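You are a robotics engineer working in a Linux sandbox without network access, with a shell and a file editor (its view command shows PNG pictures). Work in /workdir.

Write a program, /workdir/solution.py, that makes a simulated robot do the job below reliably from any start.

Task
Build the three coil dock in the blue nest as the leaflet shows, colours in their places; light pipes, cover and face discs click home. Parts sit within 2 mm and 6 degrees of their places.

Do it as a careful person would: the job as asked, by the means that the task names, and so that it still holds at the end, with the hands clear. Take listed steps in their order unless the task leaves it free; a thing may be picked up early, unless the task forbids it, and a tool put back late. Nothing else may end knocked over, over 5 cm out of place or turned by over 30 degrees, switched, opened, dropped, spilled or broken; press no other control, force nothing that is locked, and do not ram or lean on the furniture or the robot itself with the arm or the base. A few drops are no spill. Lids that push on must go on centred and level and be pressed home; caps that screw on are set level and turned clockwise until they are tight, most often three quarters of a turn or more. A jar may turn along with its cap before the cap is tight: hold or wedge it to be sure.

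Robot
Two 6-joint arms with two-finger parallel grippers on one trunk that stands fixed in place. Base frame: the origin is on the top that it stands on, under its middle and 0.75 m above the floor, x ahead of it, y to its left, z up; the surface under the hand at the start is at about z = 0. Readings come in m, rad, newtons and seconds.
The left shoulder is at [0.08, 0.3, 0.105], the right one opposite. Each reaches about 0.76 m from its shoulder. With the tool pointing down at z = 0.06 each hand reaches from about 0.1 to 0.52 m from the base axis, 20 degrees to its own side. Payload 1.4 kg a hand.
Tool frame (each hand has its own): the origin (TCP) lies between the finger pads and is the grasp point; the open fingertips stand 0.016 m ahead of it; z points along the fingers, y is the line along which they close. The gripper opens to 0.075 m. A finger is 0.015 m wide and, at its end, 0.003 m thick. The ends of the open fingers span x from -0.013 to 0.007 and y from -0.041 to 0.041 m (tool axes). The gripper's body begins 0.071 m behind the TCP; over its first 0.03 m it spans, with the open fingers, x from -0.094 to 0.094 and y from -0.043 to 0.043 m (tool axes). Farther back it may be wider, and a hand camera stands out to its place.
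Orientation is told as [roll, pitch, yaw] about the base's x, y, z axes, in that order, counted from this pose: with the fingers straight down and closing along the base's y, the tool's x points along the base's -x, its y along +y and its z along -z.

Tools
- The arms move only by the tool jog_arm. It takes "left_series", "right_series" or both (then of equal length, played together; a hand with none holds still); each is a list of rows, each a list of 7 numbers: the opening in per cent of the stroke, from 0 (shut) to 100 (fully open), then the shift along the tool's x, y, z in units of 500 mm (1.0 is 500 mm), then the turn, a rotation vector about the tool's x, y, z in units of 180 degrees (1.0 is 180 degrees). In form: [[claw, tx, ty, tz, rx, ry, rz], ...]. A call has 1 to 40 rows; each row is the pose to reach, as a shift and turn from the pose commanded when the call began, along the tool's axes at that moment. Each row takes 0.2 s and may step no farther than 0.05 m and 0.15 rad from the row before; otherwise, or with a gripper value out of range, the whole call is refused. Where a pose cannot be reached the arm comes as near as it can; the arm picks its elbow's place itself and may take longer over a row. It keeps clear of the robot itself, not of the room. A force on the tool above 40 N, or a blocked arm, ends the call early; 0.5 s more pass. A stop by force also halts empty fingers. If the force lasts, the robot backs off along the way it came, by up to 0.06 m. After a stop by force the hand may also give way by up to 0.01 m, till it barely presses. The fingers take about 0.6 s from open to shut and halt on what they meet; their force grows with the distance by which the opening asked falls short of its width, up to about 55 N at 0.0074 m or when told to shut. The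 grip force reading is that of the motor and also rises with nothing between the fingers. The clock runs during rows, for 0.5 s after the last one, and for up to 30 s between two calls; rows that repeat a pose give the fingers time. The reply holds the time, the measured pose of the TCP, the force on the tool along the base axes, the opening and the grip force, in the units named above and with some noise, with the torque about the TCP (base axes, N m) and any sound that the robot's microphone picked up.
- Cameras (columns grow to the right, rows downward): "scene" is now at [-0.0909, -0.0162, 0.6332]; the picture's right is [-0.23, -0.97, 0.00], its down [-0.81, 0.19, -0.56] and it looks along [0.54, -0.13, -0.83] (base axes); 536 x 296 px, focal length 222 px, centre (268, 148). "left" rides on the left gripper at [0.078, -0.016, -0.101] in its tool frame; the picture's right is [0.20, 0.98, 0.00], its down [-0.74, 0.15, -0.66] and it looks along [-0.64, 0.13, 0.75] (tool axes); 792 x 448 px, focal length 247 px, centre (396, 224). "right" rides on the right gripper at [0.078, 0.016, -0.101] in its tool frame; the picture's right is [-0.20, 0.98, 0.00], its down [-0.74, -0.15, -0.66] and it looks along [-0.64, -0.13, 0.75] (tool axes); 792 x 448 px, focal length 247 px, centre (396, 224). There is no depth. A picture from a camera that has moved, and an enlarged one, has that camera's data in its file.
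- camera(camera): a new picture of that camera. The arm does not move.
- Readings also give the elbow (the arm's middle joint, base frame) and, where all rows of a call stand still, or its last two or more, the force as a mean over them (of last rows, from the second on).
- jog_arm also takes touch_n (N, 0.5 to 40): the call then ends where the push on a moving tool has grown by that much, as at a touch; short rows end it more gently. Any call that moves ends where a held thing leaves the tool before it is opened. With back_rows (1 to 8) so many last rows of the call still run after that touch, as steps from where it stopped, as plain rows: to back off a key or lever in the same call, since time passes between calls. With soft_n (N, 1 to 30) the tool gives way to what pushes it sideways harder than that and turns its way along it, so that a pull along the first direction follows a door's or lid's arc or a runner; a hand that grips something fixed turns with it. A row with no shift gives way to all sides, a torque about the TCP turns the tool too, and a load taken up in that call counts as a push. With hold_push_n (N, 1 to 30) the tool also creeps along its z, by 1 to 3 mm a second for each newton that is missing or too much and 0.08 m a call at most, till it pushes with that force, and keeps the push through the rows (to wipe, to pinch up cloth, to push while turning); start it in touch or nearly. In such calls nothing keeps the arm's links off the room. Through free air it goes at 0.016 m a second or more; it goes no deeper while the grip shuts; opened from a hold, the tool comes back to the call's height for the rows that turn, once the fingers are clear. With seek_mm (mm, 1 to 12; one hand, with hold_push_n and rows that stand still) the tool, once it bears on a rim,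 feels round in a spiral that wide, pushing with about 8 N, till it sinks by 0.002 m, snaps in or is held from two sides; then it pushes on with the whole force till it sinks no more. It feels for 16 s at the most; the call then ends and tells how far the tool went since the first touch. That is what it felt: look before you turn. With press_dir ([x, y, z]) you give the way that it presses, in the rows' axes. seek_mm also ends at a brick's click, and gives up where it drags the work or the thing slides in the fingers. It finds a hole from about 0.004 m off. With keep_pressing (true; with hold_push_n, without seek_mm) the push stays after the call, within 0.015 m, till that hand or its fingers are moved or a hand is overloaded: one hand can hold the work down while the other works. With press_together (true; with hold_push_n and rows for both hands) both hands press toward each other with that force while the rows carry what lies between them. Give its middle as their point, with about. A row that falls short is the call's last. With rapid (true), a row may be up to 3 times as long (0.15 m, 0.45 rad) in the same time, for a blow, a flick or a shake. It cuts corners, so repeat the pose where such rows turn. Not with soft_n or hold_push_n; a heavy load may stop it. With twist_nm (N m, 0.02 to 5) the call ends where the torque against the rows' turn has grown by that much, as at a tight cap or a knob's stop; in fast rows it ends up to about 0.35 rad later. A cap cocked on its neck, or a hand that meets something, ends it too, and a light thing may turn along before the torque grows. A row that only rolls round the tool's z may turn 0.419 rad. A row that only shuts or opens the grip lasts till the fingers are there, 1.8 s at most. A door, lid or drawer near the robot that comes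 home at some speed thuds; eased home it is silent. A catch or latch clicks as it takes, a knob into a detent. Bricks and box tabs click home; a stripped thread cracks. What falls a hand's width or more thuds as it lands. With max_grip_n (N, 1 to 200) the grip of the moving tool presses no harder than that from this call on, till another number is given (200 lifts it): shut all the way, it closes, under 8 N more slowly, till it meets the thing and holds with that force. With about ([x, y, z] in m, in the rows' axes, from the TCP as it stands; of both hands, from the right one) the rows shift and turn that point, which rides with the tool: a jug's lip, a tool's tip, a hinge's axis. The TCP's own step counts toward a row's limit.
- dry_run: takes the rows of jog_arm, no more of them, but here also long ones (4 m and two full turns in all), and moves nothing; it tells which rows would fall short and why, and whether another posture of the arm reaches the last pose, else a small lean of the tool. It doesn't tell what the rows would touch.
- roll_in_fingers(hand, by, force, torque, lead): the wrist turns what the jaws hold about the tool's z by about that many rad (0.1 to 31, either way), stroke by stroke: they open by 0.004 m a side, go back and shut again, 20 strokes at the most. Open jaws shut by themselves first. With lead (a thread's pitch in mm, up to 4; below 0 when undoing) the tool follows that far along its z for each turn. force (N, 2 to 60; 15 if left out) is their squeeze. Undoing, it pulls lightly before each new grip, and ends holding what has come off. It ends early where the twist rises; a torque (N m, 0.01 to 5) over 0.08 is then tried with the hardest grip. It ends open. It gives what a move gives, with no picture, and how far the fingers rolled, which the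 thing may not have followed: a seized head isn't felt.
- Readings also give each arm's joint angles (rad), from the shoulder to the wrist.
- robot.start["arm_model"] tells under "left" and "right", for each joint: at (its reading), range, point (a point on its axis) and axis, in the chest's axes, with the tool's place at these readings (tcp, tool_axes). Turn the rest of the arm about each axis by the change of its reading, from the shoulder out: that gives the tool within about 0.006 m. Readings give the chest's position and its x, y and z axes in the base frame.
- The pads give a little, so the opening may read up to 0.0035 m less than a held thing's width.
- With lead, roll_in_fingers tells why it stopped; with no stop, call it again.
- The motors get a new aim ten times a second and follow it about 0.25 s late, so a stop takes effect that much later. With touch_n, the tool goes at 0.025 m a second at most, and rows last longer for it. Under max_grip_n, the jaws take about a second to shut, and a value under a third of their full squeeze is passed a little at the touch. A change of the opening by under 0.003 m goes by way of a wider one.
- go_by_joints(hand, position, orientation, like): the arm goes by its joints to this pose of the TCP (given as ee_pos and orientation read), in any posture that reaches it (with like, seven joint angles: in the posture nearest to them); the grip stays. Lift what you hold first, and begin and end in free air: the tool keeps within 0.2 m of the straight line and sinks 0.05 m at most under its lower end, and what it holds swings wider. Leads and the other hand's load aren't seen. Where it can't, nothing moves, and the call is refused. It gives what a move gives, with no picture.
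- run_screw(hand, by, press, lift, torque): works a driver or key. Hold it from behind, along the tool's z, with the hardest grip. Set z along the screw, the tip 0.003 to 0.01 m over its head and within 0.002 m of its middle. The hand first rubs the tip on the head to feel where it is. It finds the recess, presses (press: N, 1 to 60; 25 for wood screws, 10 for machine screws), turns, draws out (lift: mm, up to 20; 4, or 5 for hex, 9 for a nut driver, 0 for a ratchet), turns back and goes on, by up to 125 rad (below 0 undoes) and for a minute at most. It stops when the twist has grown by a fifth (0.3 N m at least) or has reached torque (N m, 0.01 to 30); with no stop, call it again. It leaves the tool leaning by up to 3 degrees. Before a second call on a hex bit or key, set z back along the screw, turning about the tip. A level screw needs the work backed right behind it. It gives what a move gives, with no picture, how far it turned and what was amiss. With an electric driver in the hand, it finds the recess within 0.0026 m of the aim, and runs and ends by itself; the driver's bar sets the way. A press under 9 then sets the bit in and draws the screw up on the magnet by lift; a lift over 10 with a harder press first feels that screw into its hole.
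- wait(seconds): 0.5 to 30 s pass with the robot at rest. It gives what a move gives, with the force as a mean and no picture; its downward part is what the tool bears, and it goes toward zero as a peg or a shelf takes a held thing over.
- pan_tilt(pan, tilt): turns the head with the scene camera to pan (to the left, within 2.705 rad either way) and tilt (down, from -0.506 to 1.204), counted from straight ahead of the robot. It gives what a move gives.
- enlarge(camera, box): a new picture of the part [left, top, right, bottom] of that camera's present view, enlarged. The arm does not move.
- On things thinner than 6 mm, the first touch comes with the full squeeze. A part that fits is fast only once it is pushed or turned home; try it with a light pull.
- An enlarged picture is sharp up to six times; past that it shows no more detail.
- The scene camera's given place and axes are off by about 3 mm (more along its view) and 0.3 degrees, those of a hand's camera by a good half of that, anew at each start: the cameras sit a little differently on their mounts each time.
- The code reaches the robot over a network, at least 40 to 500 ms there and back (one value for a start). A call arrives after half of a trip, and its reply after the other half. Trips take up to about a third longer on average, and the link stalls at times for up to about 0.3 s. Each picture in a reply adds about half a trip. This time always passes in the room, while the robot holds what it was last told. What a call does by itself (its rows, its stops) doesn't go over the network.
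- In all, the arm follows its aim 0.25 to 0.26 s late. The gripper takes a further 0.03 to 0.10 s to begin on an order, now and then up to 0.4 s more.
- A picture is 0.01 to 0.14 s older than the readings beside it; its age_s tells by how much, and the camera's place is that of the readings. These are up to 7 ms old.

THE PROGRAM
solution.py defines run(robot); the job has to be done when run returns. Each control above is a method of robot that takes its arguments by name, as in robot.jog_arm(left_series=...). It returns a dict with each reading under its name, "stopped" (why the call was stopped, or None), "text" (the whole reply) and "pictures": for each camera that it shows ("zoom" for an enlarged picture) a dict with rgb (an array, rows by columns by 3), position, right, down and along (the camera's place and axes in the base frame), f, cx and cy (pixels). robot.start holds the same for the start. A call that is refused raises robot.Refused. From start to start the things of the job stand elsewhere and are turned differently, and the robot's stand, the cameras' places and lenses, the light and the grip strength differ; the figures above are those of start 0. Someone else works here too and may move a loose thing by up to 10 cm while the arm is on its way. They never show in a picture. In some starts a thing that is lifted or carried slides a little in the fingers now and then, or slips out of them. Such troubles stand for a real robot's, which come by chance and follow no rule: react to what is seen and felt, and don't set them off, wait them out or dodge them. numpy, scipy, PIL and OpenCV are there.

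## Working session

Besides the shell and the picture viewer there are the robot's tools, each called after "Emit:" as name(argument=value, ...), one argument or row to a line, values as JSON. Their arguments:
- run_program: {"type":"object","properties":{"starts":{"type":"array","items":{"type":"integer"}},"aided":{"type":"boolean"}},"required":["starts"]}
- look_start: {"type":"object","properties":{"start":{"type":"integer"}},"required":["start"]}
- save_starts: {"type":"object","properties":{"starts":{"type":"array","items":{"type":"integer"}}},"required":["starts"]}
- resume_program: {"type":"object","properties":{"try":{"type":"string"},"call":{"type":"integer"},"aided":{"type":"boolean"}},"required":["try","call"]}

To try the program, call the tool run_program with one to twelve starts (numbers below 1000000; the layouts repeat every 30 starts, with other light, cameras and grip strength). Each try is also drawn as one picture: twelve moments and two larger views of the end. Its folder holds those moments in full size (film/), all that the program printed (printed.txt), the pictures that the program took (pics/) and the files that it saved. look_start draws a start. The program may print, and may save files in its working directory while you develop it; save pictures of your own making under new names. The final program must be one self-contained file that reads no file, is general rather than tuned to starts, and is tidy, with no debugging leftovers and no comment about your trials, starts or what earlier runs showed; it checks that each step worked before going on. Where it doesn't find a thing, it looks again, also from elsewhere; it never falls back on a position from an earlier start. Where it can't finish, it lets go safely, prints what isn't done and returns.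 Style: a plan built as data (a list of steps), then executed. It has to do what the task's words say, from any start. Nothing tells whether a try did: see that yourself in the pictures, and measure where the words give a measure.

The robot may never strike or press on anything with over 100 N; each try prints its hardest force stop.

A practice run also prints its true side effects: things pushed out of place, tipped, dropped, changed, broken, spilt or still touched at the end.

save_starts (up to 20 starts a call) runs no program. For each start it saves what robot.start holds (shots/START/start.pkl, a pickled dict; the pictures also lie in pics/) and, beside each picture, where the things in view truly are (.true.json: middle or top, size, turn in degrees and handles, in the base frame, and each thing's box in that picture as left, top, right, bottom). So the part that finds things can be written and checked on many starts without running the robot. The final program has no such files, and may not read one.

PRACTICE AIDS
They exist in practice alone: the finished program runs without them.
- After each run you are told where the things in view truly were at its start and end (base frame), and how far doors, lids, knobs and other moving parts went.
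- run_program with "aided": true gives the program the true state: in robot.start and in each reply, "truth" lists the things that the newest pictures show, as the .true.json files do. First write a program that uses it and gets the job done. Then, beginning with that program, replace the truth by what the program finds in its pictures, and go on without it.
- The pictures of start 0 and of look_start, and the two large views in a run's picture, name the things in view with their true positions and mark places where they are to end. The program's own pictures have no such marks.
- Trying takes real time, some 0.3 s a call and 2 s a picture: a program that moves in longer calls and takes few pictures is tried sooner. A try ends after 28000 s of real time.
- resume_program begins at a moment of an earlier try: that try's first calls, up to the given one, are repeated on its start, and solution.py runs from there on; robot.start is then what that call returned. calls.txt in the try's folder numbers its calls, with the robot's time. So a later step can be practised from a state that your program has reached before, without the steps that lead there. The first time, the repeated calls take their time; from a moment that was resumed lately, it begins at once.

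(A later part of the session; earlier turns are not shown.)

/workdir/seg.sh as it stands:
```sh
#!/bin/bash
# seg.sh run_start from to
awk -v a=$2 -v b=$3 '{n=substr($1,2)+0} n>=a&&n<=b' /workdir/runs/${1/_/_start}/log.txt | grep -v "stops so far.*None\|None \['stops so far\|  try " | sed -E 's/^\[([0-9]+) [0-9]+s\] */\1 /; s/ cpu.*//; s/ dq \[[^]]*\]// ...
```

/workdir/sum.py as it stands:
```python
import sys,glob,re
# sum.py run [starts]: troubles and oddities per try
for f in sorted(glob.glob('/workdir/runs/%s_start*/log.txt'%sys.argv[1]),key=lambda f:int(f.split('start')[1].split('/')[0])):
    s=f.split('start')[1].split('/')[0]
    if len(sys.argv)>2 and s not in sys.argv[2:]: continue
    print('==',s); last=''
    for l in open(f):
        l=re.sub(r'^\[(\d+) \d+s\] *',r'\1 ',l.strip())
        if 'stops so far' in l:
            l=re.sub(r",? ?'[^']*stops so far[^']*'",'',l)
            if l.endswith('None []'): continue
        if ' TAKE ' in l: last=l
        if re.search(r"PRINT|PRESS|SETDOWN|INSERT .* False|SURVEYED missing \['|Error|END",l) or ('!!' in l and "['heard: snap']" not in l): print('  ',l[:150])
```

Emit:
run_program(
  starts=[271,278,279,280,283,288,289,293,296,297],
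)

```text
start 271: the program ran to its end; ended at 1498 s after 681 calls; force stops 0; side effects: none; picture: runs/040_start271/film.png
truly, at the start (base frame, m): dock floor middle [0.162, 0.488, 0.019], turned 148.0 degrees; green circuit board middle [0.335, 0.455, 0.018], turned -90.0 degrees; small fan middle [0.389, -0.289, 0.007], turned 170.0 degrees; finned heat sink middle [0.602, -0.262, 0.005], turned -120.0 degrees; ferrite disc middle [0.237, -0.105, 0.016], turned -90.0 degrees; blue rimmed coil middle [0.313, -0.18, 0.017], turned -90.0 degrees; finned heat sink middle [0.135, 0.025, 0.005], turned 3.0 degrees; ferrite disc middle [0.237, -0.18, 0.016], turned -90.0 degrees; yellow rimmed coil middle [0.313, -0.255, 0.017], turned -90.0 degrees; finned heat sink middle [0.169, 0.143, 0.005], turned 150.0 degrees; ferrite disc middle [0.237, -0.255, 0.016], turned -90.0 degrees; red rimmed coil middle [0.313, -0.105, 0.017], turned -90.0 degrees; light pipe middle [0.47, 0.151, 0.012], turned -180.0 degrees; white dock cover middle [0.56, 0.552, 0.017], turned 178.0 degrees; black face disc middle [0.545, -0.141, 0.005], turned -83.0 degrees; grey face disc middle [0.463, 0.274, 0.005], turned 112.0 degrees
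truly, at the end (base frame, m): dock floor middle [0.3, 0.13, 0.026], turned -90.0 degrees; green circuit board middle [0.301, 0.131, 0.026], turned -90.0 degrees; ferrite disc middle [0.301, 0.202, 0.035], turned 148.0 degrees; blue rimmed coil middle [0.301, 0.202, 0.038], turned 110.0 degrees; finned heat sink middle [0.301, 0.128, 0.029], turned -18.0 degrees; ferrite disc middle [0.301, 0.128, 0.035], turned -179.0 degrees; yellow rimmed coil middle [0.301, 0.128, 0.038], turned 73.0 degrees; ferrite disc middle [0.301, 0.054, 0.035], turned 75.0 degrees; red rimmed coil middle [0.301, 0.054, 0.038], turned -60.0 degrees; light pipe middle [0.3, 0.092, 0.036], turned 43.0 degrees; light pipe middle [0.3, 0.018, 0.036], turned 45.0 degrees; light pipe middle [0.301, 0.166, 0.036], turned -38.0 degrees; white dock cover middle [0.3, 0.13, 0.031], turned -90.0 degrees; black face disc middle [0.3, 0.202, 0.048], turned -127.0 degrees; grey face disc middle [0.3, 0.128, 0.048], turned 124.0 degrees; pink face disc middle [0.3, 0.054, 0.048], turned 46.0 degrees
Trouble: the left arm was stopped: stopped in row 39 (left hand): the held thing left the tool; the commanded pose is now the measured one.
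All parts are fitted.

start 278: the program ran to its end; ended at 1071 s after 556 calls; force stops 0; side effects: none; picture: runs/040_start278/film.png
truly, at the start (base frame, m): dock floor middle [0.234, 0.206, 0.03], turned 82.0 degrees; green circuit board middle [0.335, 0.255, 0.018], turned -90.0 degrees; finned heat sink middle [0.39, -0.101, 0.005], turned -71.0 degrees; ferrite disc middle [0.237, -0.305, 0.016], turned -90.0 degrees; blue rimmed coil middle [0.313, -0.38, 0.017], turned -90.0 degrees; finned heat sink middle [0.136, -0.52, 0.005], turned 74.0 degrees; ferrite disc middle [0.237, -0.38, 0.016], turned -90.0 degrees; yellow rimmed coil middle [0.313, -0.455, 0.017], turned -90.0 degrees; finned heat sink middle [0.471, -0.19, 0.005], turned -6.0 degrees; red rimmed coil middle [0.313, -0.305, 0.017], turned -90.0 degrees; light pipe middle [0.504, 0.256, 0.012], turned 62.0 degrees; light pipe middle [0.426, -0.233, 0.012], turned -56.0 degrees; white dock cover middle [0.437, 0.237, 0.017], turned 94.0 degrees; black face disc middle [0.446, -0.308, 0.005], turned -38.0 degrees; grey face disc middle [0.427, -0.022, 0.005], turned 102.0 degrees; pink face disc middle [0.155, -0.257, 0.005], turned -131.0 degrees
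truly, at the end (base frame, m): dock floor middle [0.3, -0.07, 0.026], turned -90.0 degrees; green circuit board middle [0.3, -0.071, 0.026], turned -90.0 degrees; ferrite disc middle [0.3, -0.072, 0.035], turned 32.0 degrees; blue rimmed coil middle [0.3, 0.002, 0.038], turned 46.0 degrees; ferrite disc middle [0.3, -0.147, 0.035], turned -59.0 degrees; yellow rimmed coil middle [0.3, -0.072, 0.038], turned -14.0 degrees; ferrite disc middle [0.3, 0.002, 0.035], turned 61.0 degrees; red rimmed coil middle [0.3, -0.146, 0.038], turned -59.0 degrees; light pipe middle [0.3, -0.11, 0.036], turned 2.0 degrees; light pipe middle [0.3, -0.184, 0.036], turned 157.0 degrees; light pipe middle [0.3, -0.036, 0.036], turned -26.0 degrees; white dock cover middle [0.3, -0.07, 0.031], turned -90.0 degrees; black face disc middle [0.3, 0.002, 0.048], turned 52.0 degrees; grey face disc middle [0.3, -0.072, 0.048], turned -107.0 degrees; pink face disc middle [0.3, -0.146, 0.048], turned 170.0 degrees
All parts are fitted.

start 279: the program ran to its end; ended at 2019 s after 902 calls; force stops 0; side effects: none; picture: runs/040_start279/film.png
truly, at the start (base frame, m): dock floor middle [0.169, 0.558, 0.024], turned 55.0 degrees; green circuit board middle [0.314, 0.556, 0.018], turned -89.0 degrees; small fan middle [0.171, -0.065, 0.007], turned 3.0 degrees; finned heat sink middle [0.364, -0.239, 0.005], turned 9.0 degrees; ferrite disc middle [0.237, -0.005, 0.016], turned -90.0 degrees; blue rimmed coil middle [0.313, -0.08, 0.017], turned -90.0 degrees; finned heat sink middle [0.203, 0.207, 0.005], turned -94.0 degrees; ferrite disc middle [0.237, -0.08, 0.016], turned -90.0 degrees; yellow rimmed coil middle [0.313, -0.155, 0.017], turned -90.0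 degrees; finned heat sink middle [0.092, -0.059, 0.005], turned 44.0 degrees; ferrite disc middle [0.237, -0.155, 0.016], turned -90.0 degrees; red rimmed coil middle [0.313, -0.005, 0.017], turned -90.0 degrees; light pipe middle [0.395, 0.021, 0.012], turned -6.0 degrees; white dock cover middle [0.441, 0.513, 0.017], turned -90.0 degrees; black face disc middle [0.461, 0.004, 0.005], turned -152.0 degrees; grey face disc middle [0.592, 0.018, 0.005], turned 48.0 degrees
truly, at the end (base frame, m): dock floor middle [0.3, 0.23, 0.026], turned -90.0 degrees; green circuit board middle [0.299, 0.23, 0.026], turned -90.0 degrees; small fan middle [0.299, 0.344, 0.03], turned 90.0 degrees; finned heat sink middle [0.299, 0.155, 0.029], turned -60.0 degrees; blue rimmed coil middle [0.3, 0.302, 0.038], turned 133.0 degrees; ferrite disc middle [0.299, 0.228, 0.035], turned 14.0 degrees; yellow rimmed coil middle [0.3, 0.228, 0.038], turned 75.0 degrees; ferrite disc middle [0.299, 0.154, 0.035], turned 165.0 degrees; red rimmed coil middle [0.299, 0.154, 0.038], turned -74.0 degrees; light pipe middle [0.299, 0.191, 0.036], turned -95.0 degrees; light pipe middle [0.299, 0.265, 0.036], turned 111.0 degrees; light pipe middle [0.299, 0.117, 0.036], turned -111.0 degrees; white dock cover middle [0.3, 0.23, 0.031], turned -90.0 degrees; black face disc middle [0.3, 0.302, 0.048], turned 88.0 degrees; grey face disc middle [0.3, 0.228, 0.048], turned -117.0 degrees; pink face disc middle [0.299, 0.154, 0.048], turned 29.0 degrees
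Trouble: the floor is not where it was seen.
Trouble: the fingers do not get down beside the light pipe.
All parts are fitted.

start 280: the program ran to its end; ended at 1175 s after 602 calls; force stops 0; side effects: none; picture: runs/040_start280/film.png
truly, at the start (base frame, m): dock floor middle [0.181, 0.112, 0.022], turned 52.0 degrees; green circuit board middle [0.335, 0.355, 0.018], turned -90.0 degrees; ferrite disc middle [0.237, -0.205, 0.016], turned -90.0 degrees; blue rimmed coil middle [0.313, -0.28, 0.017], turned -90.0 degrees; finned heat sink middle [0.441, -0.422, 0.005], turned -17.0 degrees; ferrite disc middle [0.237, -0.28, 0.016], turned -90.0 degrees; yellow rimmed coil middle [0.313, -0.355, 0.017], turned -90.0 degrees; finned heat sink middle [0.427, -0.028, 0.005], turned -166.0 degrees; ferrite disc middle [0.237, -0.355, 0.016], turned -90.0 degrees; red rimmed coil middle [0.313, -0.205, 0.017], turned -90.0 degrees; light pipe middle [0.472, 0.202, 0.012], turned 93.0 degrees; light pipe middle [0.386, -0.154, 0.012], turned -107.0 degrees; light pipe middle [0.449, 0.166, 0.012], turned -178.0 degrees; white dock cover middle [0.43, 0.381, 0.017], turned -85.0 degrees; black face disc middle [0.351, -0.5, 0.005], turned 2.0 degrees; grey face disc middle [0.135, -0.169, 0.005], turned 137.0 degrees
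truly, at the end (base frame, m): dock floor middle [0.3, 0.03, 0.026], turned -90.0 degrees; green circuit board middle [0.3, 0.029, 0.026], turned -90.0 degrees; ferrite disc middle [0.299, 0.102, 0.035], turned -133.0 degrees; blue rimmed coil middle [0.299, 0.102, 0.038], turned -150.0 degrees; ferrite disc middle [0.3, 0.027, 0.035], turned 75.0 degrees; yellow rimmed coil middle [0.3, 0.028, 0.038], turned -15.0 degrees; ferrite disc middle [0.3, -0.046, 0.035], turned 30.0 degrees; red rimmed coil middle [0.299, -0.046, 0.038], turned -61.0 degrees; light pipe middle [0.3, -0.084, 0.036], turned 48.0 degrees; light pipe middle [0.3, -0.01, 0.036], turned -167.0 degrees; light pipe middle [0.3, 0.064, 0.036], turned -104.0 degrees; white dock cover middle [0.3, 0.03, 0.031], turned -90.0 degrees; black face disc middle [0.3, 0.102, 0.048], turned 122.0 degrees; grey face disc middle [0.3, 0.028, 0.048], turned -148.0 degrees; pink face disc middle [0.3, -0.046, 0.048], turned -51.0 degrees
Trouble: the fan is not where it was seen.
All parts are fitted.

start 283: the program ran to its end; ended at 1044 s after 550 calls; force stops 0; side effects: none; picture: runs/040_start283/film.png
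truly, at the start (base frame, m): dock floor middle [0.261, 0.102, 0.029], turned 90.0 degrees; green circuit board middle [0.335, 0.305, 0.018], turned -90.0 degrees; small fan middle [0.507, -0.301, 0.007], turned -86.0 degrees; finned heat sink middle [0.354, -0.55, 0.005], turned 74.0 degrees; ferrite disc middle [0.237, -0.255, 0.016], turned -90.0 degrees; blue rimmed coil middle [0.313, -0.33, 0.017], turned -90.0 degrees; finned heat sink middle [0.426, -0.449, 0.005], turned 12.0 degrees; ferrite disc middle [0.237, -0.33, 0.016], turned -90.0 degrees; yellow rimmed coil middle [0.313, -0.405, 0.017], turned -90.0 degrees; finned heat sink middle [0.447, -0.251, 0.005], turned 77.0 degrees; red rimmed coil middle [0.313, -0.255, 0.017], turned -90.0 degrees; light pipe middle [0.406, 0.039, 0.012], turned -106.0 degrees; light pipe middle [0.359, 0.04, 0.012], turned 127.0 degrees; white dock cover middle [0.443, 0.297, 0.017], turned 87.0 degrees; black face disc middle [0.518, -0.445, 0.005], turned 22.0 degrees; grey face disc middle [0.411, -0.045, 0.005], turned -138.0 degrees
truly, at the end (base frame, m): dock floor middle [0.3, -0.02, 0.026], turned -90.0 degrees; green circuit board middle [0.3, -0.021, 0.026], turned -90.0 degrees; ferrite disc middle [0.3, 0.051, 0.035], turned 61.0 degrees; blue rimmed coil middle [0.3, 0.052, 0.038], turned -135.0 degrees; ferrite disc middle [0.3, -0.023, 0.035], turned -75.0 degrees; yellow rimmed coil middle [0.3, -0.022, 0.038], turned -15.0 degrees; finned heat sink middle [0.301, -0.022, 0.029], turned 148.0 degrees; ferrite disc middle [0.301, -0.097, 0.035], turned 46.0 degrees; red rimmed coil middle [0.3, -0.097, 0.038], turned -60.0 degrees; light pipe middle [0.3, -0.06, 0.036], turned -136.0 degrees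; light pipe middle [0.3, -0.134, 0.036], turned 158.0 degrees; light pipe middle [0.3, 0.014, 0.036], turned -142.0 degrees; white dock cover middle [0.3, -0.02, 0.031], turned -90.0 degrees; black face disc middle [0.3, 0.052, 0.048], turned 126.0 degrees; grey face disc middle [0.3, -0.022, 0.048], turned 12.0 degrees; pink face disc middle [0.3, -0.096, 0.048], turned -82.0 degrees
All parts are fitted.

start 288: the program ran to its end; ended at 1213 s after 615 calls; force stops 0; side effects: none; picture: runs/040_start288/film.png
truly, at the start (base frame, m): dock floor middle [0.237, 0.392, 0.03], turned 101.0 degrees; green circuit board middle [0.335, 0.355, 0.018], turned -90.0 degrees; small fan middle [0.204, -0.109, 0.007], turned -63.0 degrees; finned heat sink middle [0.186, 0.029, 0.005], turned 145.0 degrees; ferrite disc middle [0.236, -0.205, 0.016], turned -93.0 degrees; blue rimmed coil middle [0.313, -0.28, 0.017], turned -90.0 degrees; finned heat sink middle [0.491, -0.459, 0.005], turned -72.0 degrees; ferrite disc middle [0.237, -0.28, 0.016], turned -90.0 degrees; yellow rimmed coil middle [0.313, -0.355, 0.017], turned -90.0 degrees; finned heat sink middle [0.382, -0.416, 0.005], turned 146.0 degrees; ferrite disc middle [0.237, -0.355, 0.016], turned -90.0 degrees; red rimmed coil middle [0.313, -0.205, 0.017], turned -90.0 degrees; light pipe middle [0.358, -0.13, 0.012], turned -6.0 degrees; light pipe middle [0.411, 0.266, 0.012], turned -99.0 degrees; white dock cover middle [0.559, 0.389, 0.017], turned 18.0 degrees; black face disc middle [0.495, -0.332, 0.005], turned -22.0 degrees
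truly, at the end (base frame, m): dock floor middle [0.3, 0.03, 0.026], turned -90.0 degrees; green circuit board middle [0.3, 0.03, 0.026], turned -90.0 degrees; ferrite disc middle [0.301, 0.102, 0.035], turned 2.0 degrees; blue rimmed coil middle [0.301, 0.102, 0.038], turned -136.0 degrees; ferrite disc middle [0.3, -0.046, 0.035], turned 15.0 degrees; yellow rimmed coil middle [0.3, 0.028, 0.038], turned -14.0 degrees; ferrite disc middle [0.3, 0.028, 0.035], turned 105.0 degrees; red rimmed coil middle [0.3, -0.046, 0.038], turned -62.0 degrees; light pipe middle [0.3, -0.009, 0.036], turned -8.0 degrees; light pipe middle [0.3, 0.065, 0.036], turned -144.0 degrees; light pipe middle [0.3, -0.083, 0.036], turned -50.0 degrees; white dock cover middle [0.3, 0.03, 0.031], turned -90.0 degrees; black face disc middle [0.3, 0.102, 0.048], turned 68.0 degrees; grey face disc middle [0.3, 0.028, 0.048], turned -43.0 degrees; pink face disc middle [0.301, -0.046, 0.048], turned 160.0 degrees
Trouble: the right arm was stopped: stopped in row 14 (right hand): the held thing left the tool; the commanded pose is now the measured one.
All parts are fitted.

start 289: the program ran to its end; ended at 1254 s after 572 calls; force stops 0; side effects: none; picture: runs/040_start289/film.png
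truly, at the start (base frame, m): dock floor middle [0.147, 0.477, 0.024], turned -26.0 degrees; green circuit board middle [0.326, 0.558, 0.018], turned -91.0 degrees; small fan middle [0.232, 0.087, 0.007], turned 164.0 degrees; finned heat sink middle [0.415, 0.011, 0.005], turned 119.0 degrees; ferrite disc middle [0.237, -0.005, 0.016], turned -90.0 degrees; blue rimmed coil middle [0.313, -0.08, 0.017], turned -90.0 degrees; finned heat sink middle [0.197, 0.156, 0.005], turned 6.0 degrees; ferrite disc middle [0.237, -0.08, 0.016], turned -90.0 degrees; yellow rimmed coil middle [0.313, -0.155, 0.017], turned -90.0 degrees; finned heat sink middle [0.39, -0.22, 0.005], turned 127.0 degrees; ferrite disc middle [0.237, -0.155, 0.016], turned -90.0 degrees; red rimmed coil middle [0.313, -0.005, 0.017], turned -90.0 degrees; light pipe middle [0.468, 0.266, 0.012], turned 10.0 degrees; light pipe middle [0.594, -0.072, 0.012], turned -65.0 degrees; white dock cover middle [0.503, 0.687, 0.017], turned 120.0 degrees; black face disc middle [0.121, -0.051, 0.005], turned 71.0 degrees
truly, at the end (base frame, m): dock floor middle [0.3, 0.23, 0.026], turned -90.0 degrees; green circuit board middle [0.3, 0.229, 0.026], turned -90.0 degrees; ferrite disc middle [0.299, 0.302, 0.035], turned 41.0 degrees; blue rimmed coil middle [0.3, 0.301, 0.038], turned 135.0 degrees; ferrite disc middle [0.299, 0.228, 0.035], turned 13.0 degrees; yellow rimmed coil middle [0.299, 0.228, 0.038], turned -164.0 degrees; finned heat sink middle [0.299, 0.154, 0.029], turned 138.0 degrees; ferrite disc middle [0.299, 0.154, 0.035], turned 165.0 degrees; red rimmed coil middle [0.3, 0.154, 0.038], turned -74.0 degrees; light pipe middle [0.3, 0.264, 0.036], turned 100.0 degrees; light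 pipe middle [0.299, 0.19, 0.036], turned -62.0 degrees; light pipe middle [0.299, 0.116, 0.036], turned 37.0 degrees; white dock cover middle [0.3, 0.23, 0.031], turned -90.0 degrees; black face disc middle [0.3, 0.302, 0.048], turned -124.0 degrees; grey face disc middle [0.3, 0.228, 0.048], turned -161.0 degrees; pink face disc middle [0.299, 0.154, 0.048], turned 169.0 degrees
All parts are fitted.

start 293: the program ran to its end; ended at 1394 s after 666 calls; force stops 0; side effects: none; picture: runs/040_start293/film.png
truly, at the start (base frame, m): dock floor middle [0.195, 0.355, 0.03], turned -90.0 degrees; green circuit board middle [0.285, 0.355, 0.018], turned -90.0 degrees; small fan middle [0.361, -0.259, 0.007], turned 116.0 degrees; finned heat sink middle [0.038, -0.173, 0.005], turned 120.0 degrees; ferrite disc middle [0.187, -0.205, 0.016], turned -90.0 degrees; blue rimmed coil middle [0.263, -0.28, 0.017], turned -90.0 degrees; finned heat sink middle [0.121, -0.111, 0.005], turned -50.0 degrees; ferrite disc middle [0.187, -0.28, 0.016], turned -90.0 degrees; yellow rimmed coil middle [0.263, -0.355, 0.017], turned -90.0 degrees; finned heat sink middle [0.311, -0.465, 0.005], turned 60.0 degrees; ferrite disc middle [0.187, -0.355, 0.016], turned -90.0 degrees; red rimmed coil middle [0.263, -0.205, 0.017], turned -90.0 degrees; light pipe middle [0.333, 0.316, 0.012], turned 0.0 degrees; white dock cover middle [0.384, 0.289, 0.017], turned -90.0 degrees; black face disc middle [0.138, -0.433, 0.005], turned 38.0 degrees; grey face disc middle [0.448, -0.477, 0.005], turned 24.0 degrees
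truly, at the end (base frame, m): dock floor middle [0.25, 0.03, 0.026], turned -90.0 degrees; green circuit board middle [0.249, 0.03, 0.026], turned -90.0 degrees; ferrite disc middle [0.25, -0.046, 0.035], turned -104.0 degrees; blue rimmed coil middle [0.249, 0.102, 0.038], turned -106.0 degrees; ferrite disc middle [0.249, 0.028, 0.035], turned -30.0 degrees; yellow rimmed coil middle [0.249, 0.028, 0.038], turned 30.0 degrees; ferrite disc middle [0.249, 0.102, 0.035], turned -10.0 degrees; red rimmed coil middle [0.249, -0.046, 0.038], turned -74.0 degrees; light pipe middle [0.25, -0.083, 0.036], turned 106.0 degrees; light pipe middle [0.25, -0.009, 0.036], turned 79.0 degrees; light pipe middle [0.249, 0.065, 0.036], turned -54.0 degrees; white dock cover middle [0.25, 0.03, 0.031], turned -90.0 degrees; black face disc middle [0.25, 0.102, 0.048], turned 129.0 degrees; grey face disc middle [0.25, 0.028, 0.048], turned 38.0 degrees; pink face disc middle [0.249, -0.046, 0.048], turned -17.0 degrees
Trouble: the left arm fell short on its way.
Trouble: the left arm fell short on its way.
Trouble: the left arm fell short on its way.
Trouble: the left arm was stopped: stopped in row 13 (left hand): the held thing left the tool; the commanded pose is now the measured one.
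Trouble: the heat sink does not go in.
Trouble: the right arm was stopped: stopped in row 18 (right hand): the held thing left the tool; the commanded pose is now the measured one.
All parts are fitted.

start 296: the program ran to its end; ended at 1259 s after 614 calls; force stops 0; side effects: none; picture: runs/040_start296/film.png
truly, at the start (base frame, m): dock floor middle [0.201, 0.425, 0.026], turned -83.0 degrees; green circuit board middle [0.335, 0.555, 0.018], turned -90.0 degrees; small fan middle [0.164, -0.161, 0.007], turned 35.0 degrees; finned heat sink middle [0.378, -0.218, 0.005], turned 168.0 degrees; ferrite disc middle [0.237, -0.005, 0.016], turned -90.0 degrees; blue rimmed coil middle [0.313, -0.08, 0.017], turned -90.0 degrees; finned heat sink middle [0.136, -0.237, 0.005], turned 52.0 degrees; ferrite disc middle [0.237, -0.08, 0.016], turned -90.0 degrees; yellow rimmed coil middle [0.313, -0.155, 0.017], turned -90.0 degrees; finned heat sink middle [0.443, 0.278, 0.005], turned -58.0 degrees; ferrite disc middle [0.237, -0.155, 0.016], turned -90.0 degrees; red rimmed coil middle [0.313, -0.005, 0.017], turned -90.0 degrees; light pipe middle [0.352, 0.24, 0.012], turned -165.0 degrees; light pipe middle [0.484, 0.376, 0.012], turned -2.0 degrees; light pipe middle [0.476, 0.11, 0.012], turned 61.0 degrees; white dock cover middle [0.485, 0.624, 0.017], turned -70.0 degrees
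truly, at the end (base frame, m): dock floor middle [0.3, 0.23, 0.026], turned -90.0 degrees; green circuit board middle [0.3, 0.23, 0.026], turned -90.0 degrees; ferrite disc middle [0.299, 0.302, 0.035], turned 45.0 degrees; blue rimmed coil middle [0.299, 0.301, 0.038], turned 135.0 degrees; ferrite disc middle [0.299, 0.228, 0.035], turned 12.0 degrees; yellow rimmed coil middle [0.299, 0.228, 0.038], turned 1.0 degrees; ferrite disc middle [0.3, 0.154, 0.035], turned 164.0 degrees; red rimmed coil middle [0.299, 0.153, 0.038], turned -75.0 degrees; light pipe middle [0.3, 0.117, 0.036], turned 165.0 degrees; light pipe middle [0.299, 0.265, 0.036], turned -121.0 degrees; light pipe middle [0.3, 0.191, 0.036], turned 166.0 degrees; white dock cover middle [0.3, 0.23, 0.031], turned -90.0 degrees; black face disc middle [0.3, 0.302, 0.048], turned -174.0 degrees; grey face disc middle [0.3, 0.228, 0.048], turned -11.0 degrees; pink face disc middle [0.3, 0.154, 0.048], turned 53.0 degrees
All parts are fitted.

start 297: the program ran to its end; ended at 1041 s after 530 calls; force stops 0; side effects: none; picture: runs/040_start297/film.png
truly, at the start (base frame, m): dock floor middle [0.261, 0.377, 0.03], turned 87.0 degrees; green circuit board middle [0.335, 0.355, 0.018], turned -90.0 degrees; small fan middle [0.181, -0.15, 0.007], turned -156.0 degrees; finned heat sink middle [0.176, -0.036, 0.005], turned 33.0 degrees; ferrite disc middle [0.237, -0.205, 0.016], turned -90.0 degrees; blue rimmed coil middle [0.313, -0.28, 0.017], turned -90.0 degrees; finned heat sink middle [0.401, -0.051, 0.005], turned 138.0 degrees; ferrite disc middle [0.237, -0.28, 0.016], turned -90.0 degrees; yellow rimmed coil middle [0.313, -0.355, 0.017], turned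 -90.0 degrees; finned heat sink middle [0.407, -0.428, 0.005], turned -123.0 degrees; ferrite disc middle [0.237, -0.355, 0.016], turned -90.0 degrees; red rimmed coil middle [0.313, -0.205, 0.017], turned -90.0 degrees; light pipe middle [0.389, -0.171, 0.012], turned 102.0 degrees; light pipe middle [0.451, -0.082, 0.012], turned 175.0 degrees; white dock cover middle [0.453, 0.387, 0.017], turned -86.0 degrees; black face disc middle [0.478, -0.269, 0.005], turned 64.0 degrees
truly, at the end (base frame, m): dock floor middle [0.3, 0.03, 0.026], turned -90.0 degrees; green circuit board middle [0.299, 0.03, 0.026], turned -90.0 degrees; ferrite disc middle [0.3, 0.102, 0.035], turned -122.0 degrees; blue rimmed coil middle [0.3, 0.102, 0.038], turned -150.0 degrees; ferrite disc middle [0.3, -0.046, 0.035], turned 30.0 degrees; yellow rimmed coil middle [0.3, 0.028, 0.038], turned -14.0 degrees; ferrite disc middle [0.299, 0.028, 0.035], turned 104.0 degrees; red rimmed coil middle [0.3, -0.046, 0.038], turned -62.0 degrees; light pipe middle [0.299, -0.009, 0.036], turned 131.0 degrees; light pipe middle [0.299, -0.083, 0.036], turned 85.0 degrees; light pipe middle [0.299, 0.065, 0.036], turned 147.0 degrees; white dock cover middle [0.3, 0.03, 0.031], turned -90.0 degrees; black face disc middle [0.3, 0.102, 0.048], turned 153.0 degrees; grey face disc middle [0.3, 0.028, 0.048], turned 137.0 degrees; pink face disc middle [0.3, -0.046, 0.048], turned 80.0 degrees
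All parts are fitted.
```

```bash
cd /workdir; rm -rf /tmp/src_040; cp -r src /tmp/src_040; python sum.py 040
```

```text
== 271
   120 SETDOWN
   302 INSERT heat sink False  clicks 3/3 r(1.2 0.0 -0.0) t(-0.1 0.5 4.0)
   507 SETDOWN
   508 !! jog_arm stopped in row 39 (left hand): the held thing left the tool; the commanded pose is now the measured one ['stopped in row 39 (left hand)
   508 PRINT Trouble: the left arm was stopped: stopped in row 39 (left hand): the held thing left the tool; the commanded pose is now the measured one.
   529 SETDOWN
   579 SETDOWN
   681 PRINT All parts are fitted.
   681 END cpu 150
== 278
   518 SETDOWN
   556 PRINT All parts are fitted.
   556 END cpu 121
== 279
   73 SURVEYED missing ['light pipe', 'light pipe']
   79 PRINT Trouble: the floor is not where it was seen.
   88 SURVEYED missing ['light pipe', 'light pipe']
   492 !! jog_arm None ["left hand out of reach, approached as far as the arm can: row 2 (row 2: the arm would meet the robot's body; short by 0.005 m an
   494 !! jog_arm None ["left hand out of reach, approached as far as the arm can: row 1 (row 1: the arm would meet the robot's body; short by 0.006 m an
   496 !! jog_arm None ["left hand out of reach, approached as far as the arm can: row 1 (row 1: the arm would meet the robot's body; short by 0.008 m an
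   497 !! jog_arm None ["left hand out of reach, approached as far as the arm can: row 1 (row 1: the arm would meet the robot's body; short by 0.008 m an
   498 !! jog_arm None ["left hand out of reach, approached as far as the arm can: row 1 (row 1: the arm would meet the robot's body; short by 0.008 m an
   498 PRINT Trouble: the fingers do not get down beside the light pipe.
   628 INSERT ferrite False  clicks 3/3 r(-6.0 -2.8 -0.1) t(0.1 -0.6 3.7)
   839 SETDOWN
   870 PRESS grey face disc 2 0
   902 PRINT All parts are fitted.
   902 END cpu 238
== 280
   30 SURVEYED missing ['fan']
   145 PRINT Trouble: the fan is not where it was seen.
   437 INSERT blue coil False  clicks 3/3 r(-0.0 0.2 0.0) t(-0.3 0.9 5.4)
   602 PRINT All parts are fitted.
   602 END cpu 126
== 283
   550 PRINT All parts are fitted.
   550 END cpu 110
== 288
   234 !! jog_arm stopped in row 14 (right hand): the held thing left the tool; the commanded pose is now the measured one ['stopped in row 14 (right han
   234 PRINT Trouble: the right arm was stopped: stopped in row 14 (right hand): the held thing left the tool; the commanded pose is now the measured one
   455 INSERT red coil False  clicks 3/3 r(0.3 -0.4 0.0) t(1.1 0.7 4.1)
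   566 PRESS grey face disc 2 0
   606 PRESS pink face disc 76 0
   615 PRINT All parts are fitted.
   615 END cpu 128
== 289
   181 SETDOWN
   461 SETDOWN
   572 PRINT All parts are fitted.
   572 END cpu 123
== 293
   276 !! jog_arm None ['left hand out of reach, approached as far as the arm can: row 9 (row 9: the arm would meet the other arm; short by 0.006 m and 0
   276 PRINT Trouble: the left arm fell short on its way.
   278 !! jog_arm None ['left hand out of reach, approached as far as the arm can: row 1 (row 1: the arm would meet the other arm; short by 0.003 m and 0
   278 SETDOWN
   280 !! jog_arm None ['left hand out of reach, approached as far as the arm can: row 5 (row 5: the arm would meet the other arm; short by 0.007 m and 0
   280 PRINT Trouble: the left arm fell short on its way.
   282 !! jog_arm None ['left hand out of reach, approached as far as the arm can: row 2 (row 2: the arm would meet the other arm; short by 0.006 m and 0
   282 SETDOWN
   284 !! jog_arm None ['left hand out of reach, approached as far as the arm can: row 2 (row 2: the arm would meet the other arm; short by 0.007 m and 0
   284 PRINT Trouble: the left arm fell short on its way.
   286 !! jog_arm None ['left hand out of reach, approached as far as the arm can: row 2 (row 2: the arm would meet the other arm; short by 0.005 m and 0
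   286 SETDOWN
   287 !! jog_arm stopped in row 13 (left hand): the held thing left the tool; the commanded pose is now the measured one ['heard: thud', 'stopped in row
   287 PRINT Trouble: the left arm was stopped: stopped in row 13 (left hand): the held thing left the tool; the commanded pose is now the measured one.
   327 INSERT heat sink False  clicks 3/3 r(7.4 -2.5 0.2) t(-2.5 -0.9 15.6)
   335 INSERT heat sink False [0.8 1. ] clicks 3/3 r(-0.4 -1.0 -0.0) t(0.4 -0.6 4.2)
   335 PRINT Trouble: the heat sink does not go in.
   337 SETDOWN
   380 !! jog_arm stopped in row 18 (right hand): the held thing left the tool; the commanded pose is now the measured one ['stopped in row 18 (right han
   380 PRINT Trouble: the right arm was stopped: stopped in row 18 (right hand): the held thing left the tool; the commanded pose is now the measured one
   619 !! jog_arm None ['heard: pop']
   622 PRESS grey face disc 2 0
   653 !! jog_arm None ['heard: pop']
   656 PRESS pink face disc 76 0
   665 PRINT All parts are fitted.
   665 END cpu 146
== 296
   223 SETDOWN
   269 SETDOWN
   473 SETDOWN
   526 SETDOWN
   557 PRESS black face disc -72 0
   614 PRINT All parts are fitted.
   614 END cpu 134
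== 297
   530 PRINT All parts are fitted.
   530 END cpu 109
```

View /workdir/runs/040_start293/film.png

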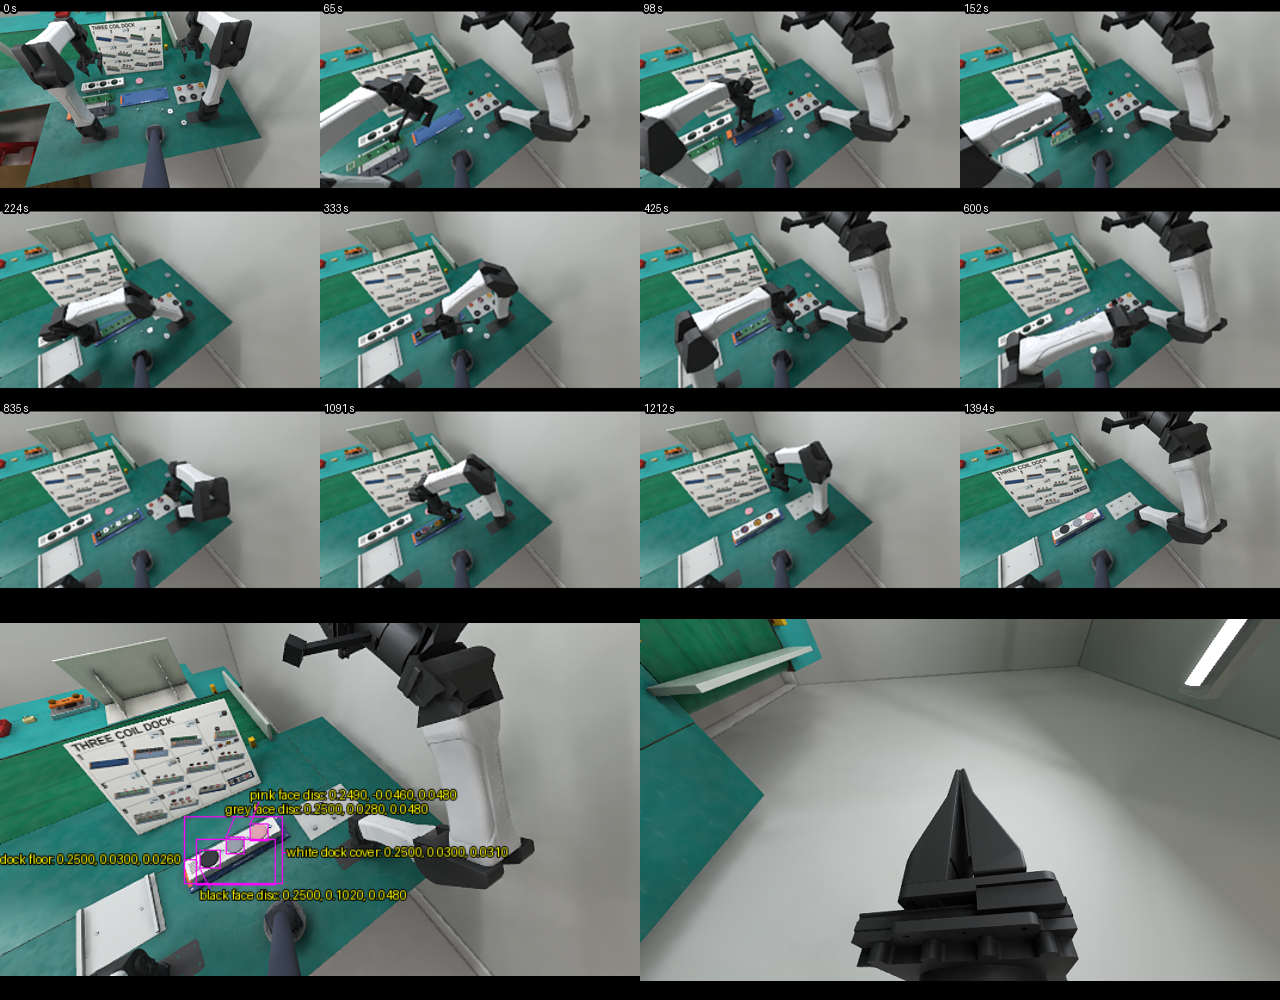

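```bash
cd /workdir && ./seg.sh 040_293 255 312 330; ls runs/040_start293/state*
```

```text
255 see#144 right nest OK 0.85 n=403 r(0.1 0.1 0.0) t(-0.5 0.1 0.6)
255 see#145 right heat sink HELD OK 0.93 n=148 r(-0.0 0.0 0.0) t(-0.1 0.1 0.2)
256 move right n=6 push 3 at [251.6 35.5 42.2] err [-0.2 0.1 -0.9] F [-0. 0. 2.] w 32.8
257 see#146 right nest OK 0.85 n=416 r(-0.1 -0.1 0.0) t(0.4 -0.5 -1.1)
257 see#147 right heat sink HELD OK 0.92 n=117 r(-0.1 -0.0 0.1) t(-0.2 0.2 0.4)
257 INSERT heat sink True clicks 3/3 r(-0.1 -0.1 -0.0) t(-0.0 -0.5 0.1)
258 grip right 42.0 -> 42.1 N 0.1
259 move right n=8 at [252.1 36.9 66.4] err [0.1 1. 0.4] F [-0. 0. -1.] w 42.1
260 see#148 right nest OK 0.86 n=518 r(-0.0 0.0 0.0) t(0.0 -0.6 0.8)
261 see#149 right heat sink OK 0.94 0.94 n=124 r(0.0 -0.2 0.1) t(-0.1 -0.3 0.6)
261 CHECK heat sink r(0.0 -0.1 0.0) t(-0.0 -0.3 0.5)
262 move right n=3 at [252.8 37.3 71.6] err [0.2 0.4 0.8] F [ 0. 1. -0.] w 42.1
262 TAKE heat sink [0.047, -0.174, 0.0] tilt 0 to [0.254, -0.036, 0.024] left grip 0 cost 4.3 pitch -8 yaw 149 -> -177
264 move right n=58 at [ 293.6 -259.2 534.4] err [-0.3 -2.6 -0.8] F [ 0. 1. -0.] w 42.1
266 move left n=78 at [ 47.7 -175.1 50.8] err [-0.8 -0.2 0.9] F [0. 2. 0.] w 63.7
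267 see#150 left heat sink OK 0.92 n=156 r(-0.6 0.3 0.2) t(-0.6 -1.4 5.9)
268 move left n=5 at [ 48.7 -173.1 32.4] err [ 0.3 1.7 -0.7] F [ 0. 1. -2.] w 46.8
269 see#151 left heat sink OK 0.86 n=156 r(-0.1 0.2 0.2) t(0.9 0.3 2.1)
270 move left n=4 at [ 49.1 -173.5 22.1] err [0.7 1.2 0.9] F [-0. 1. 1.] w 43.7
271 see#152 left heat sink OK 0.85 n=156 r(-0.1 0.1 -0.0) t(-0.8 -0.1 1.0)
272 move left n=2 at [ 47.9 -174.9 20.9] err [-0.5 -0.2 -0.2] F [ 1. 0. -1.] w 43.7
273 grip left 0.0 -> 32.7 N 16.4
274 move left n=10 at [ 46.8 -175.7 53. ] err [-0.4 -0.3 2.4] F [-1. -1. 0.] w 32.7
275 see#153 left heat sink HELD OK 0.88 n=147 r(-0.2 0.2 -0.6) t(0.1 -0.2 0.8)
276 !! jog_arm None ['left hand out of reach, approached as far as the arm can: row 9 (row 9: the arm would meet the other arm; short by 0.006 m and 0.017 rad)']
276 move left n=34 at [ 42.9 -183.5 68.3] err [-211.8 -147.1 -8.4] F [-0. -1. 1.] w 32.6
276 PRINT Trouble: the left arm fell short on its way.
278 !! jog_arm None ['left hand out of reach, approached as far as the arm can: row 1 (row 1: the arm would meet the other arm; short by 0.003 m and 0.0 rad)']
278 move left n=10 at [ 42.6 -184.1 69.1] err [ -0. -0.4 -29.1] F [ 0. 5. -1.] w 32.3
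278 SETDOWN
280 !! jog_arm None ['left hand out of reach, approached as far as the arm can: row 5 (row 5: the arm would meet the other arm; short by 0.007 m and 0.0 rad)']
280 move left n=64 at [ 42.3 -184.1 85.3] err [-77.2 -63.6 44.5] F [ 1. 3. -1.] w 31.8
280 PRINT Trouble: the left arm fell short on its way.
282 !! jog_arm None ['left hand out of reach, approached as far as the arm can: row 2 (row 2: the arm would meet the other arm; short by 0.006 m and 0.0 rad)']
282 move left n=5 at [ 42.6 -183.8 84.9] err [ -0. -0.2 -11.9] F [ 1. 1. -0.] w 31.7
282 SETDOWN
284 !! jog_arm None ['left hand out of reach, approached as far as the arm can: row 2 (row 2: the arm would meet the other arm; short by 0.007 m and 0.0 rad)']
284 move left n=53 at [ 42.6 -184. 85.5] err [-76.7 -63.9 44.8] F [ 1. 3. -2.] w 31.7
284 PRINT Trouble: the left arm fell short on its way.
286 !! jog_arm None ['left hand out of reach, approached as far as the arm can: row 2 (row 2: the arm would meet the other arm; short by 0.005 m and 0.0 rad)']
286 move left n=5 at [ 42.4 -183.5 85.5] err [ -0.6 0. -10.9] F [ 2. 3. -1.] w 31.7
286 SETDOWN
287 !! jog_arm stopped in row 13 (left hand): the held thing left the tool; the commanded pose is now the measured one ['heard: thud', 'stopped in row 13 (left hand): the held thing left the tool; the commanded pose is now the measured one']
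287 PRINT Trouble: the left arm was stopped: stopped in row 13 (left hand): the held thing left the tool; the commanded pose is now the measured one.
289 grip left 39.0 -> 39.2 N 0.0
292 move left n=74 at [292.7 256. 534.7] err [-1.2 -0.6 -0.5] F [-0. 0. 0.] w 39.2
294 move right n=74 at [ -59.1 -193.9 117. ] err [-3.2 -3. 0. ] F [1. 0. 0.] w 42.1
298 SCAN 3 right 4
298 see#154 right nest OK 0.86 n=632 r(0.4 0.0 -0.3) t(2.0 2.6 1.7)
298 see#155 right heat sink OK 0.87 n=156 r(-22.6 1.7 6.3) t(-2.8 -3.5 -1.9)
298 SURVEYED missing []
298 things [('leaflet', 0.47, 0.09), ('nest', 0.25, 0.04), ('cover', 0.37, 0.3), ('ferrite', 0.2, -0.28), ('ferrite', 0.2, -0.35), ('ferrite', 0.2, -0.2), ('yellow ', 0.28, -0.35), ('blue co', 0.28, -0.27), ('pink fa', 0.38, 0.07), ('red coi', 0.28, -0.2), ('grey fa', 0.47, -0.46), ('black f', 0.16, -0.43), ('heat si', 0.08, 0.0
298 TAKE heat sink [0.076, 0.017, 0.003] tilt 1 to [0.254, -0.036, 0.024] right grip 0 cost 1.6 pitch -8 yaw -8 -> 123
300 move right n=64 at [74.9 12.6 51.9] err [ 0.3 -4.7 -1.4] F [-0. 0. 1.] w 63.7
301 see#156 right heat sink OK 0.93 n=156 r(-0.2 -0.6 0.1) t(-0.4 -0.3 -2.2)
302 move right n=7 at [72. 12.2 31.5] err [-2.8 -6.5 -3.8] F [-0. -1. 1.] w 44.3
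303 see#157 right heat sink OK 0.90 n=146 r(-0.0 -0.3 -0.0) t(0.2 0.6 -0.6)
304 move right n=5 at [73.3 16.9 21.2] err [-1.6 -1.8 -2. ] F [ 0. -1. 1.] w 44.3
305 see#158 right heat sink OK 0.90 n=150 r(0.2 -0.1 -0.7) t(-3.6 -1.0 -0.6)
306 move right n=3 at [72.1 15.3 20.3] err [-3. -4.8 -2. ] F [ 0. -0. 0.] w 44.3
307 move right n=3 at [71.5 15.8 19.6] err [-3.6 -4.2 -2.8] F [-0. 0. -0.] w 44.3
308 move right n=3 at [74.2 17.8 23.4] err [-0.9 -2.3 1.1] F [-0. -0. -0.] w 44.3
309 grip right 0.0 -> 31.6 N 16.3
310 move right n=10 at [74.6 18.7 54.2] err [-0.6 -0. 1.3] F [-0. 0. -1.] w 31.6
311 see#159 right heat sink HELD OK 0.88 n=140 r(-0.5 -0.2 1.7) t(0.1 0.5 -0.2)
runs/040_start293/state276.pkl
runs/040_start293/state280.pkl
runs/040_start293/state284.pkl
runs/040_start293/state287.pkl
runs/040_start293/state335.pkl
runs/040_start293/state380.pkl
```

```bash
cd /workdir && grep -n "SCAN\|SURVEYED\|TAKE\|PRINT" runs/040_start279/log.txt | cut -c1-150 | head -70
```

```text
5:[23 31s] SCAN 1 scene 11
58:[37 122s] SCAN 2 scene 12
67:[46 141s] SCAN 3 left 6
73:[53 154s] SCAN 4 left 6
76:[61 167s] SCAN 5 left 6
82:[73 196s] SCAN 6 right 6
85:[73 198s] SURVEYED missing ['light pipe', 'light pipe']
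87:[73 198s] TAKE floor [0.161, 0.562, 0.007] tilt 2 to [0.294, 0.236, 0.01] left grip 0 cost 0.1 pitch -0 yaw 116 -> -29
92:[79 219s] PRINT Trouble: the floor is not where it was seen.
95:[88 232s] SCAN 7 left 6
102:[88 243s] SURVEYED missing ['light pipe', 'light pipe']
104:[88 243s] TAKE floor [0.07, 0.578, 0.009] tilt 3 to [0.294, 0.236, 0.01] left grip 0 cost 0.1 pitch -0 yaw 128 -> -29
137:[115 307s] TAKE board [0.306, 0.561, 0.014] tilt 0 to [0.295, 0.235, 0.022] left grip 0 cost 0.4 pitch -0 yaw 92 -> 91
168:[140 373s] TAKE fan [0.169, -0.06, -0.0] tilt 0 to [0.291, 0.349, 0.024] left grip 0 cost 0.6 pitch -0 yaw -87 -> 1
197:[179 438s] SCAN 8 scene 12
205:[193 452s] SCAN 9 scene 12
211:[200 469s] SCAN 10 left 6
215:[208 488s] SCAN 11 left 6
218:[215 502s] SCAN 12 left 6
221:[223 521s] SCAN 13 left 6
224:[230 539s] SCAN 14 left 5
227:[235 548s] SCAN 15 left 4
230:[240 556s] SCAN 16 left 4
233:[247 567s] SCAN 17 left 6
237:[254 586s] SCAN 18 right 4
241:[263 603s] SCAN 19 left 6
244:[268 615s] SCAN 20 left 4
249:[275 629s] SCAN 21 left 5
252:[282 639s] SCAN 22 left 6
255:[288 685s] SCAN 23 left 4
258:[294 700s] SCAN 24 left 4
261:[299 706s] SCAN 25 left 4
264:[306 716s] SCAN 26 left 6
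267:[313 728s] SCAN 27 left 6
270:[318 736s] SCAN 28 left 4
274:[328 758s] SCAN 29 right 6
277:[335 773s] SCAN 30 right 6
281:[343 796s] SCAN 31 left 5
284:[350 817s] SCAN 32 left 5
289:[358 840s] SCAN 33 right 5
293:[367 861s] SCAN 34 left 6
297:[374 879s] SCAN 35 right 4
301:[380 893s] SCAN 36 left 4
307:[386 906s] SCAN 37 left 4
311:[395 929s] SCAN 38 right 5
315:[404 954s] SCAN 39 left 6
319:[413 978s] SCAN 40 right 6
323:[421 1000s] SCAN 41 left 4
326:[426 1010s] SCAN 42 left 4
330:[435 1035s] SCAN 43 right 6
334:[441 1053s] SCAN 44 left 4
338:[441 1055s] SURVEYED missing []
339:[441 1058s] TAKE light pipe [0.184, 0.154, 0.0] tilt 0 to [0.292, 0.27, 0.024] left grip 0 cost 0.4 pitch -0 yaw 0 -> -14
377:[469 1120s] TAKE light pipe [0.39, 0.03, 0.0] tilt 0 to [0.293, 0.197, 0.023] left grip 0 cost 0.5 pitch -0 yaw 61 -> -29
403:[489 1174s] TAKE light pipe [0.123, 0.338, 0.0] tilt 0 to [0.295, 0.123, 0.023] left grip 2 cost 7.7 pitch -8 yaw 0 -> -44
418:[498 1189s] PRINT Trouble: the fingers do not get down beside the light pipe.
420:[500 1197s] TAKE light pipe [0.123, 0.338, 0.0] tilt 0 to [0.295, 0.123, 0.023] left grip 2 cost 11.0 pitch -22 yaw -15 -> -134
448:[523 1247s] TAKE heat sink [0.197, 0.211, 0.0] tilt 0 to [0.291, 0.308, 0.023] left grip 0 cost 1.0 pitch -0 yaw 14 -> 61
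478:[546 1306s] TAKE heat sink [0.09, -0.057, 0.0] tilt 0 to [0.292, 0.234, 0.023] left grip 0 cost 1.4 pitch -0 yaw 8 -> 1
508:[571 1375s] TAKE heat sink [0.364, -0.23, 0.0] tilt 0 to [0.294, 0.16, 0.023] right grip 0 cost 2.1 pitch -8 yaw 9 -> -59
550:[604 1457s] TAKE ferrite [0.238, 0.001, 0.011] tilt 1 to [0.29, 0.31, 0.033] left grip 0 cost 0.3 pitch -0 yaw -59 -> 77
597:[641 1546s] TAKE ferrite [0.239, -0.074, 0.011] tilt 1 to [0.292, 0.236, 0.033] left grip 0 cost 0.4 pitch -0 yaw -164 -> -58
636:[671 1629s] TAKE ferrite [0.241, -0.148, 0.011] tilt 1 to [0.294, 0.162, 0.033] left grip 0 cost 0.7 pitch -0 yaw 46 -> -58
668:[698 1702s] TAKE blue coil [0.317, -0.072, 0.01] tilt 1 to [0.29, 0.31, 0.037] left grip 0 cost 0.6 pitch -0 yaw -164 -> 62
701:[724 1786s] TAKE yellow coil [0.319, -0.148, 0.008] tilt 1 to [0.292, 0.236, 0.037] left grip 0 cost 2.2 pitch -8 yaw -179 -> -13
737:[753 1869s] TAKE red coil [0.314, 0.003, 0.011] tilt 1 to [0.294, 0.162, 0.037] left grip 0 cost 1.6 pitch 8 yaw -43 -> -28
764:[774 1916s] TAKE cover [0.426, 0.523, -0.0] tilt 0 to [0.292, 0.237, 0.012] left grip 0 cost 0.5 pitch -0 yaw 92 -> 92
803:[805 2009s] TAKE black face disc [0.458, 0.017, -0.0] tilt 0 to [0.29, 0.309, 0.04] left grip 0 cost 1.6 pitch -8 yaw -149 -> 92
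831:[829 2080s] TAKE grey face disc [0.587, 0.033, 0.0] tilt 0 to [0.4, 0.16, 0.0] left grip 0 cost 8.4 pitch 35 yaw 2 -> -90
847:[845 2136s] TAKE grey face disc [0.399, 0.161, -0.002] tilt 1 to [0.292, 0.235, 0.04] left grip 0 cost 1.7 pitch -0 yaw -15 -> -88
```

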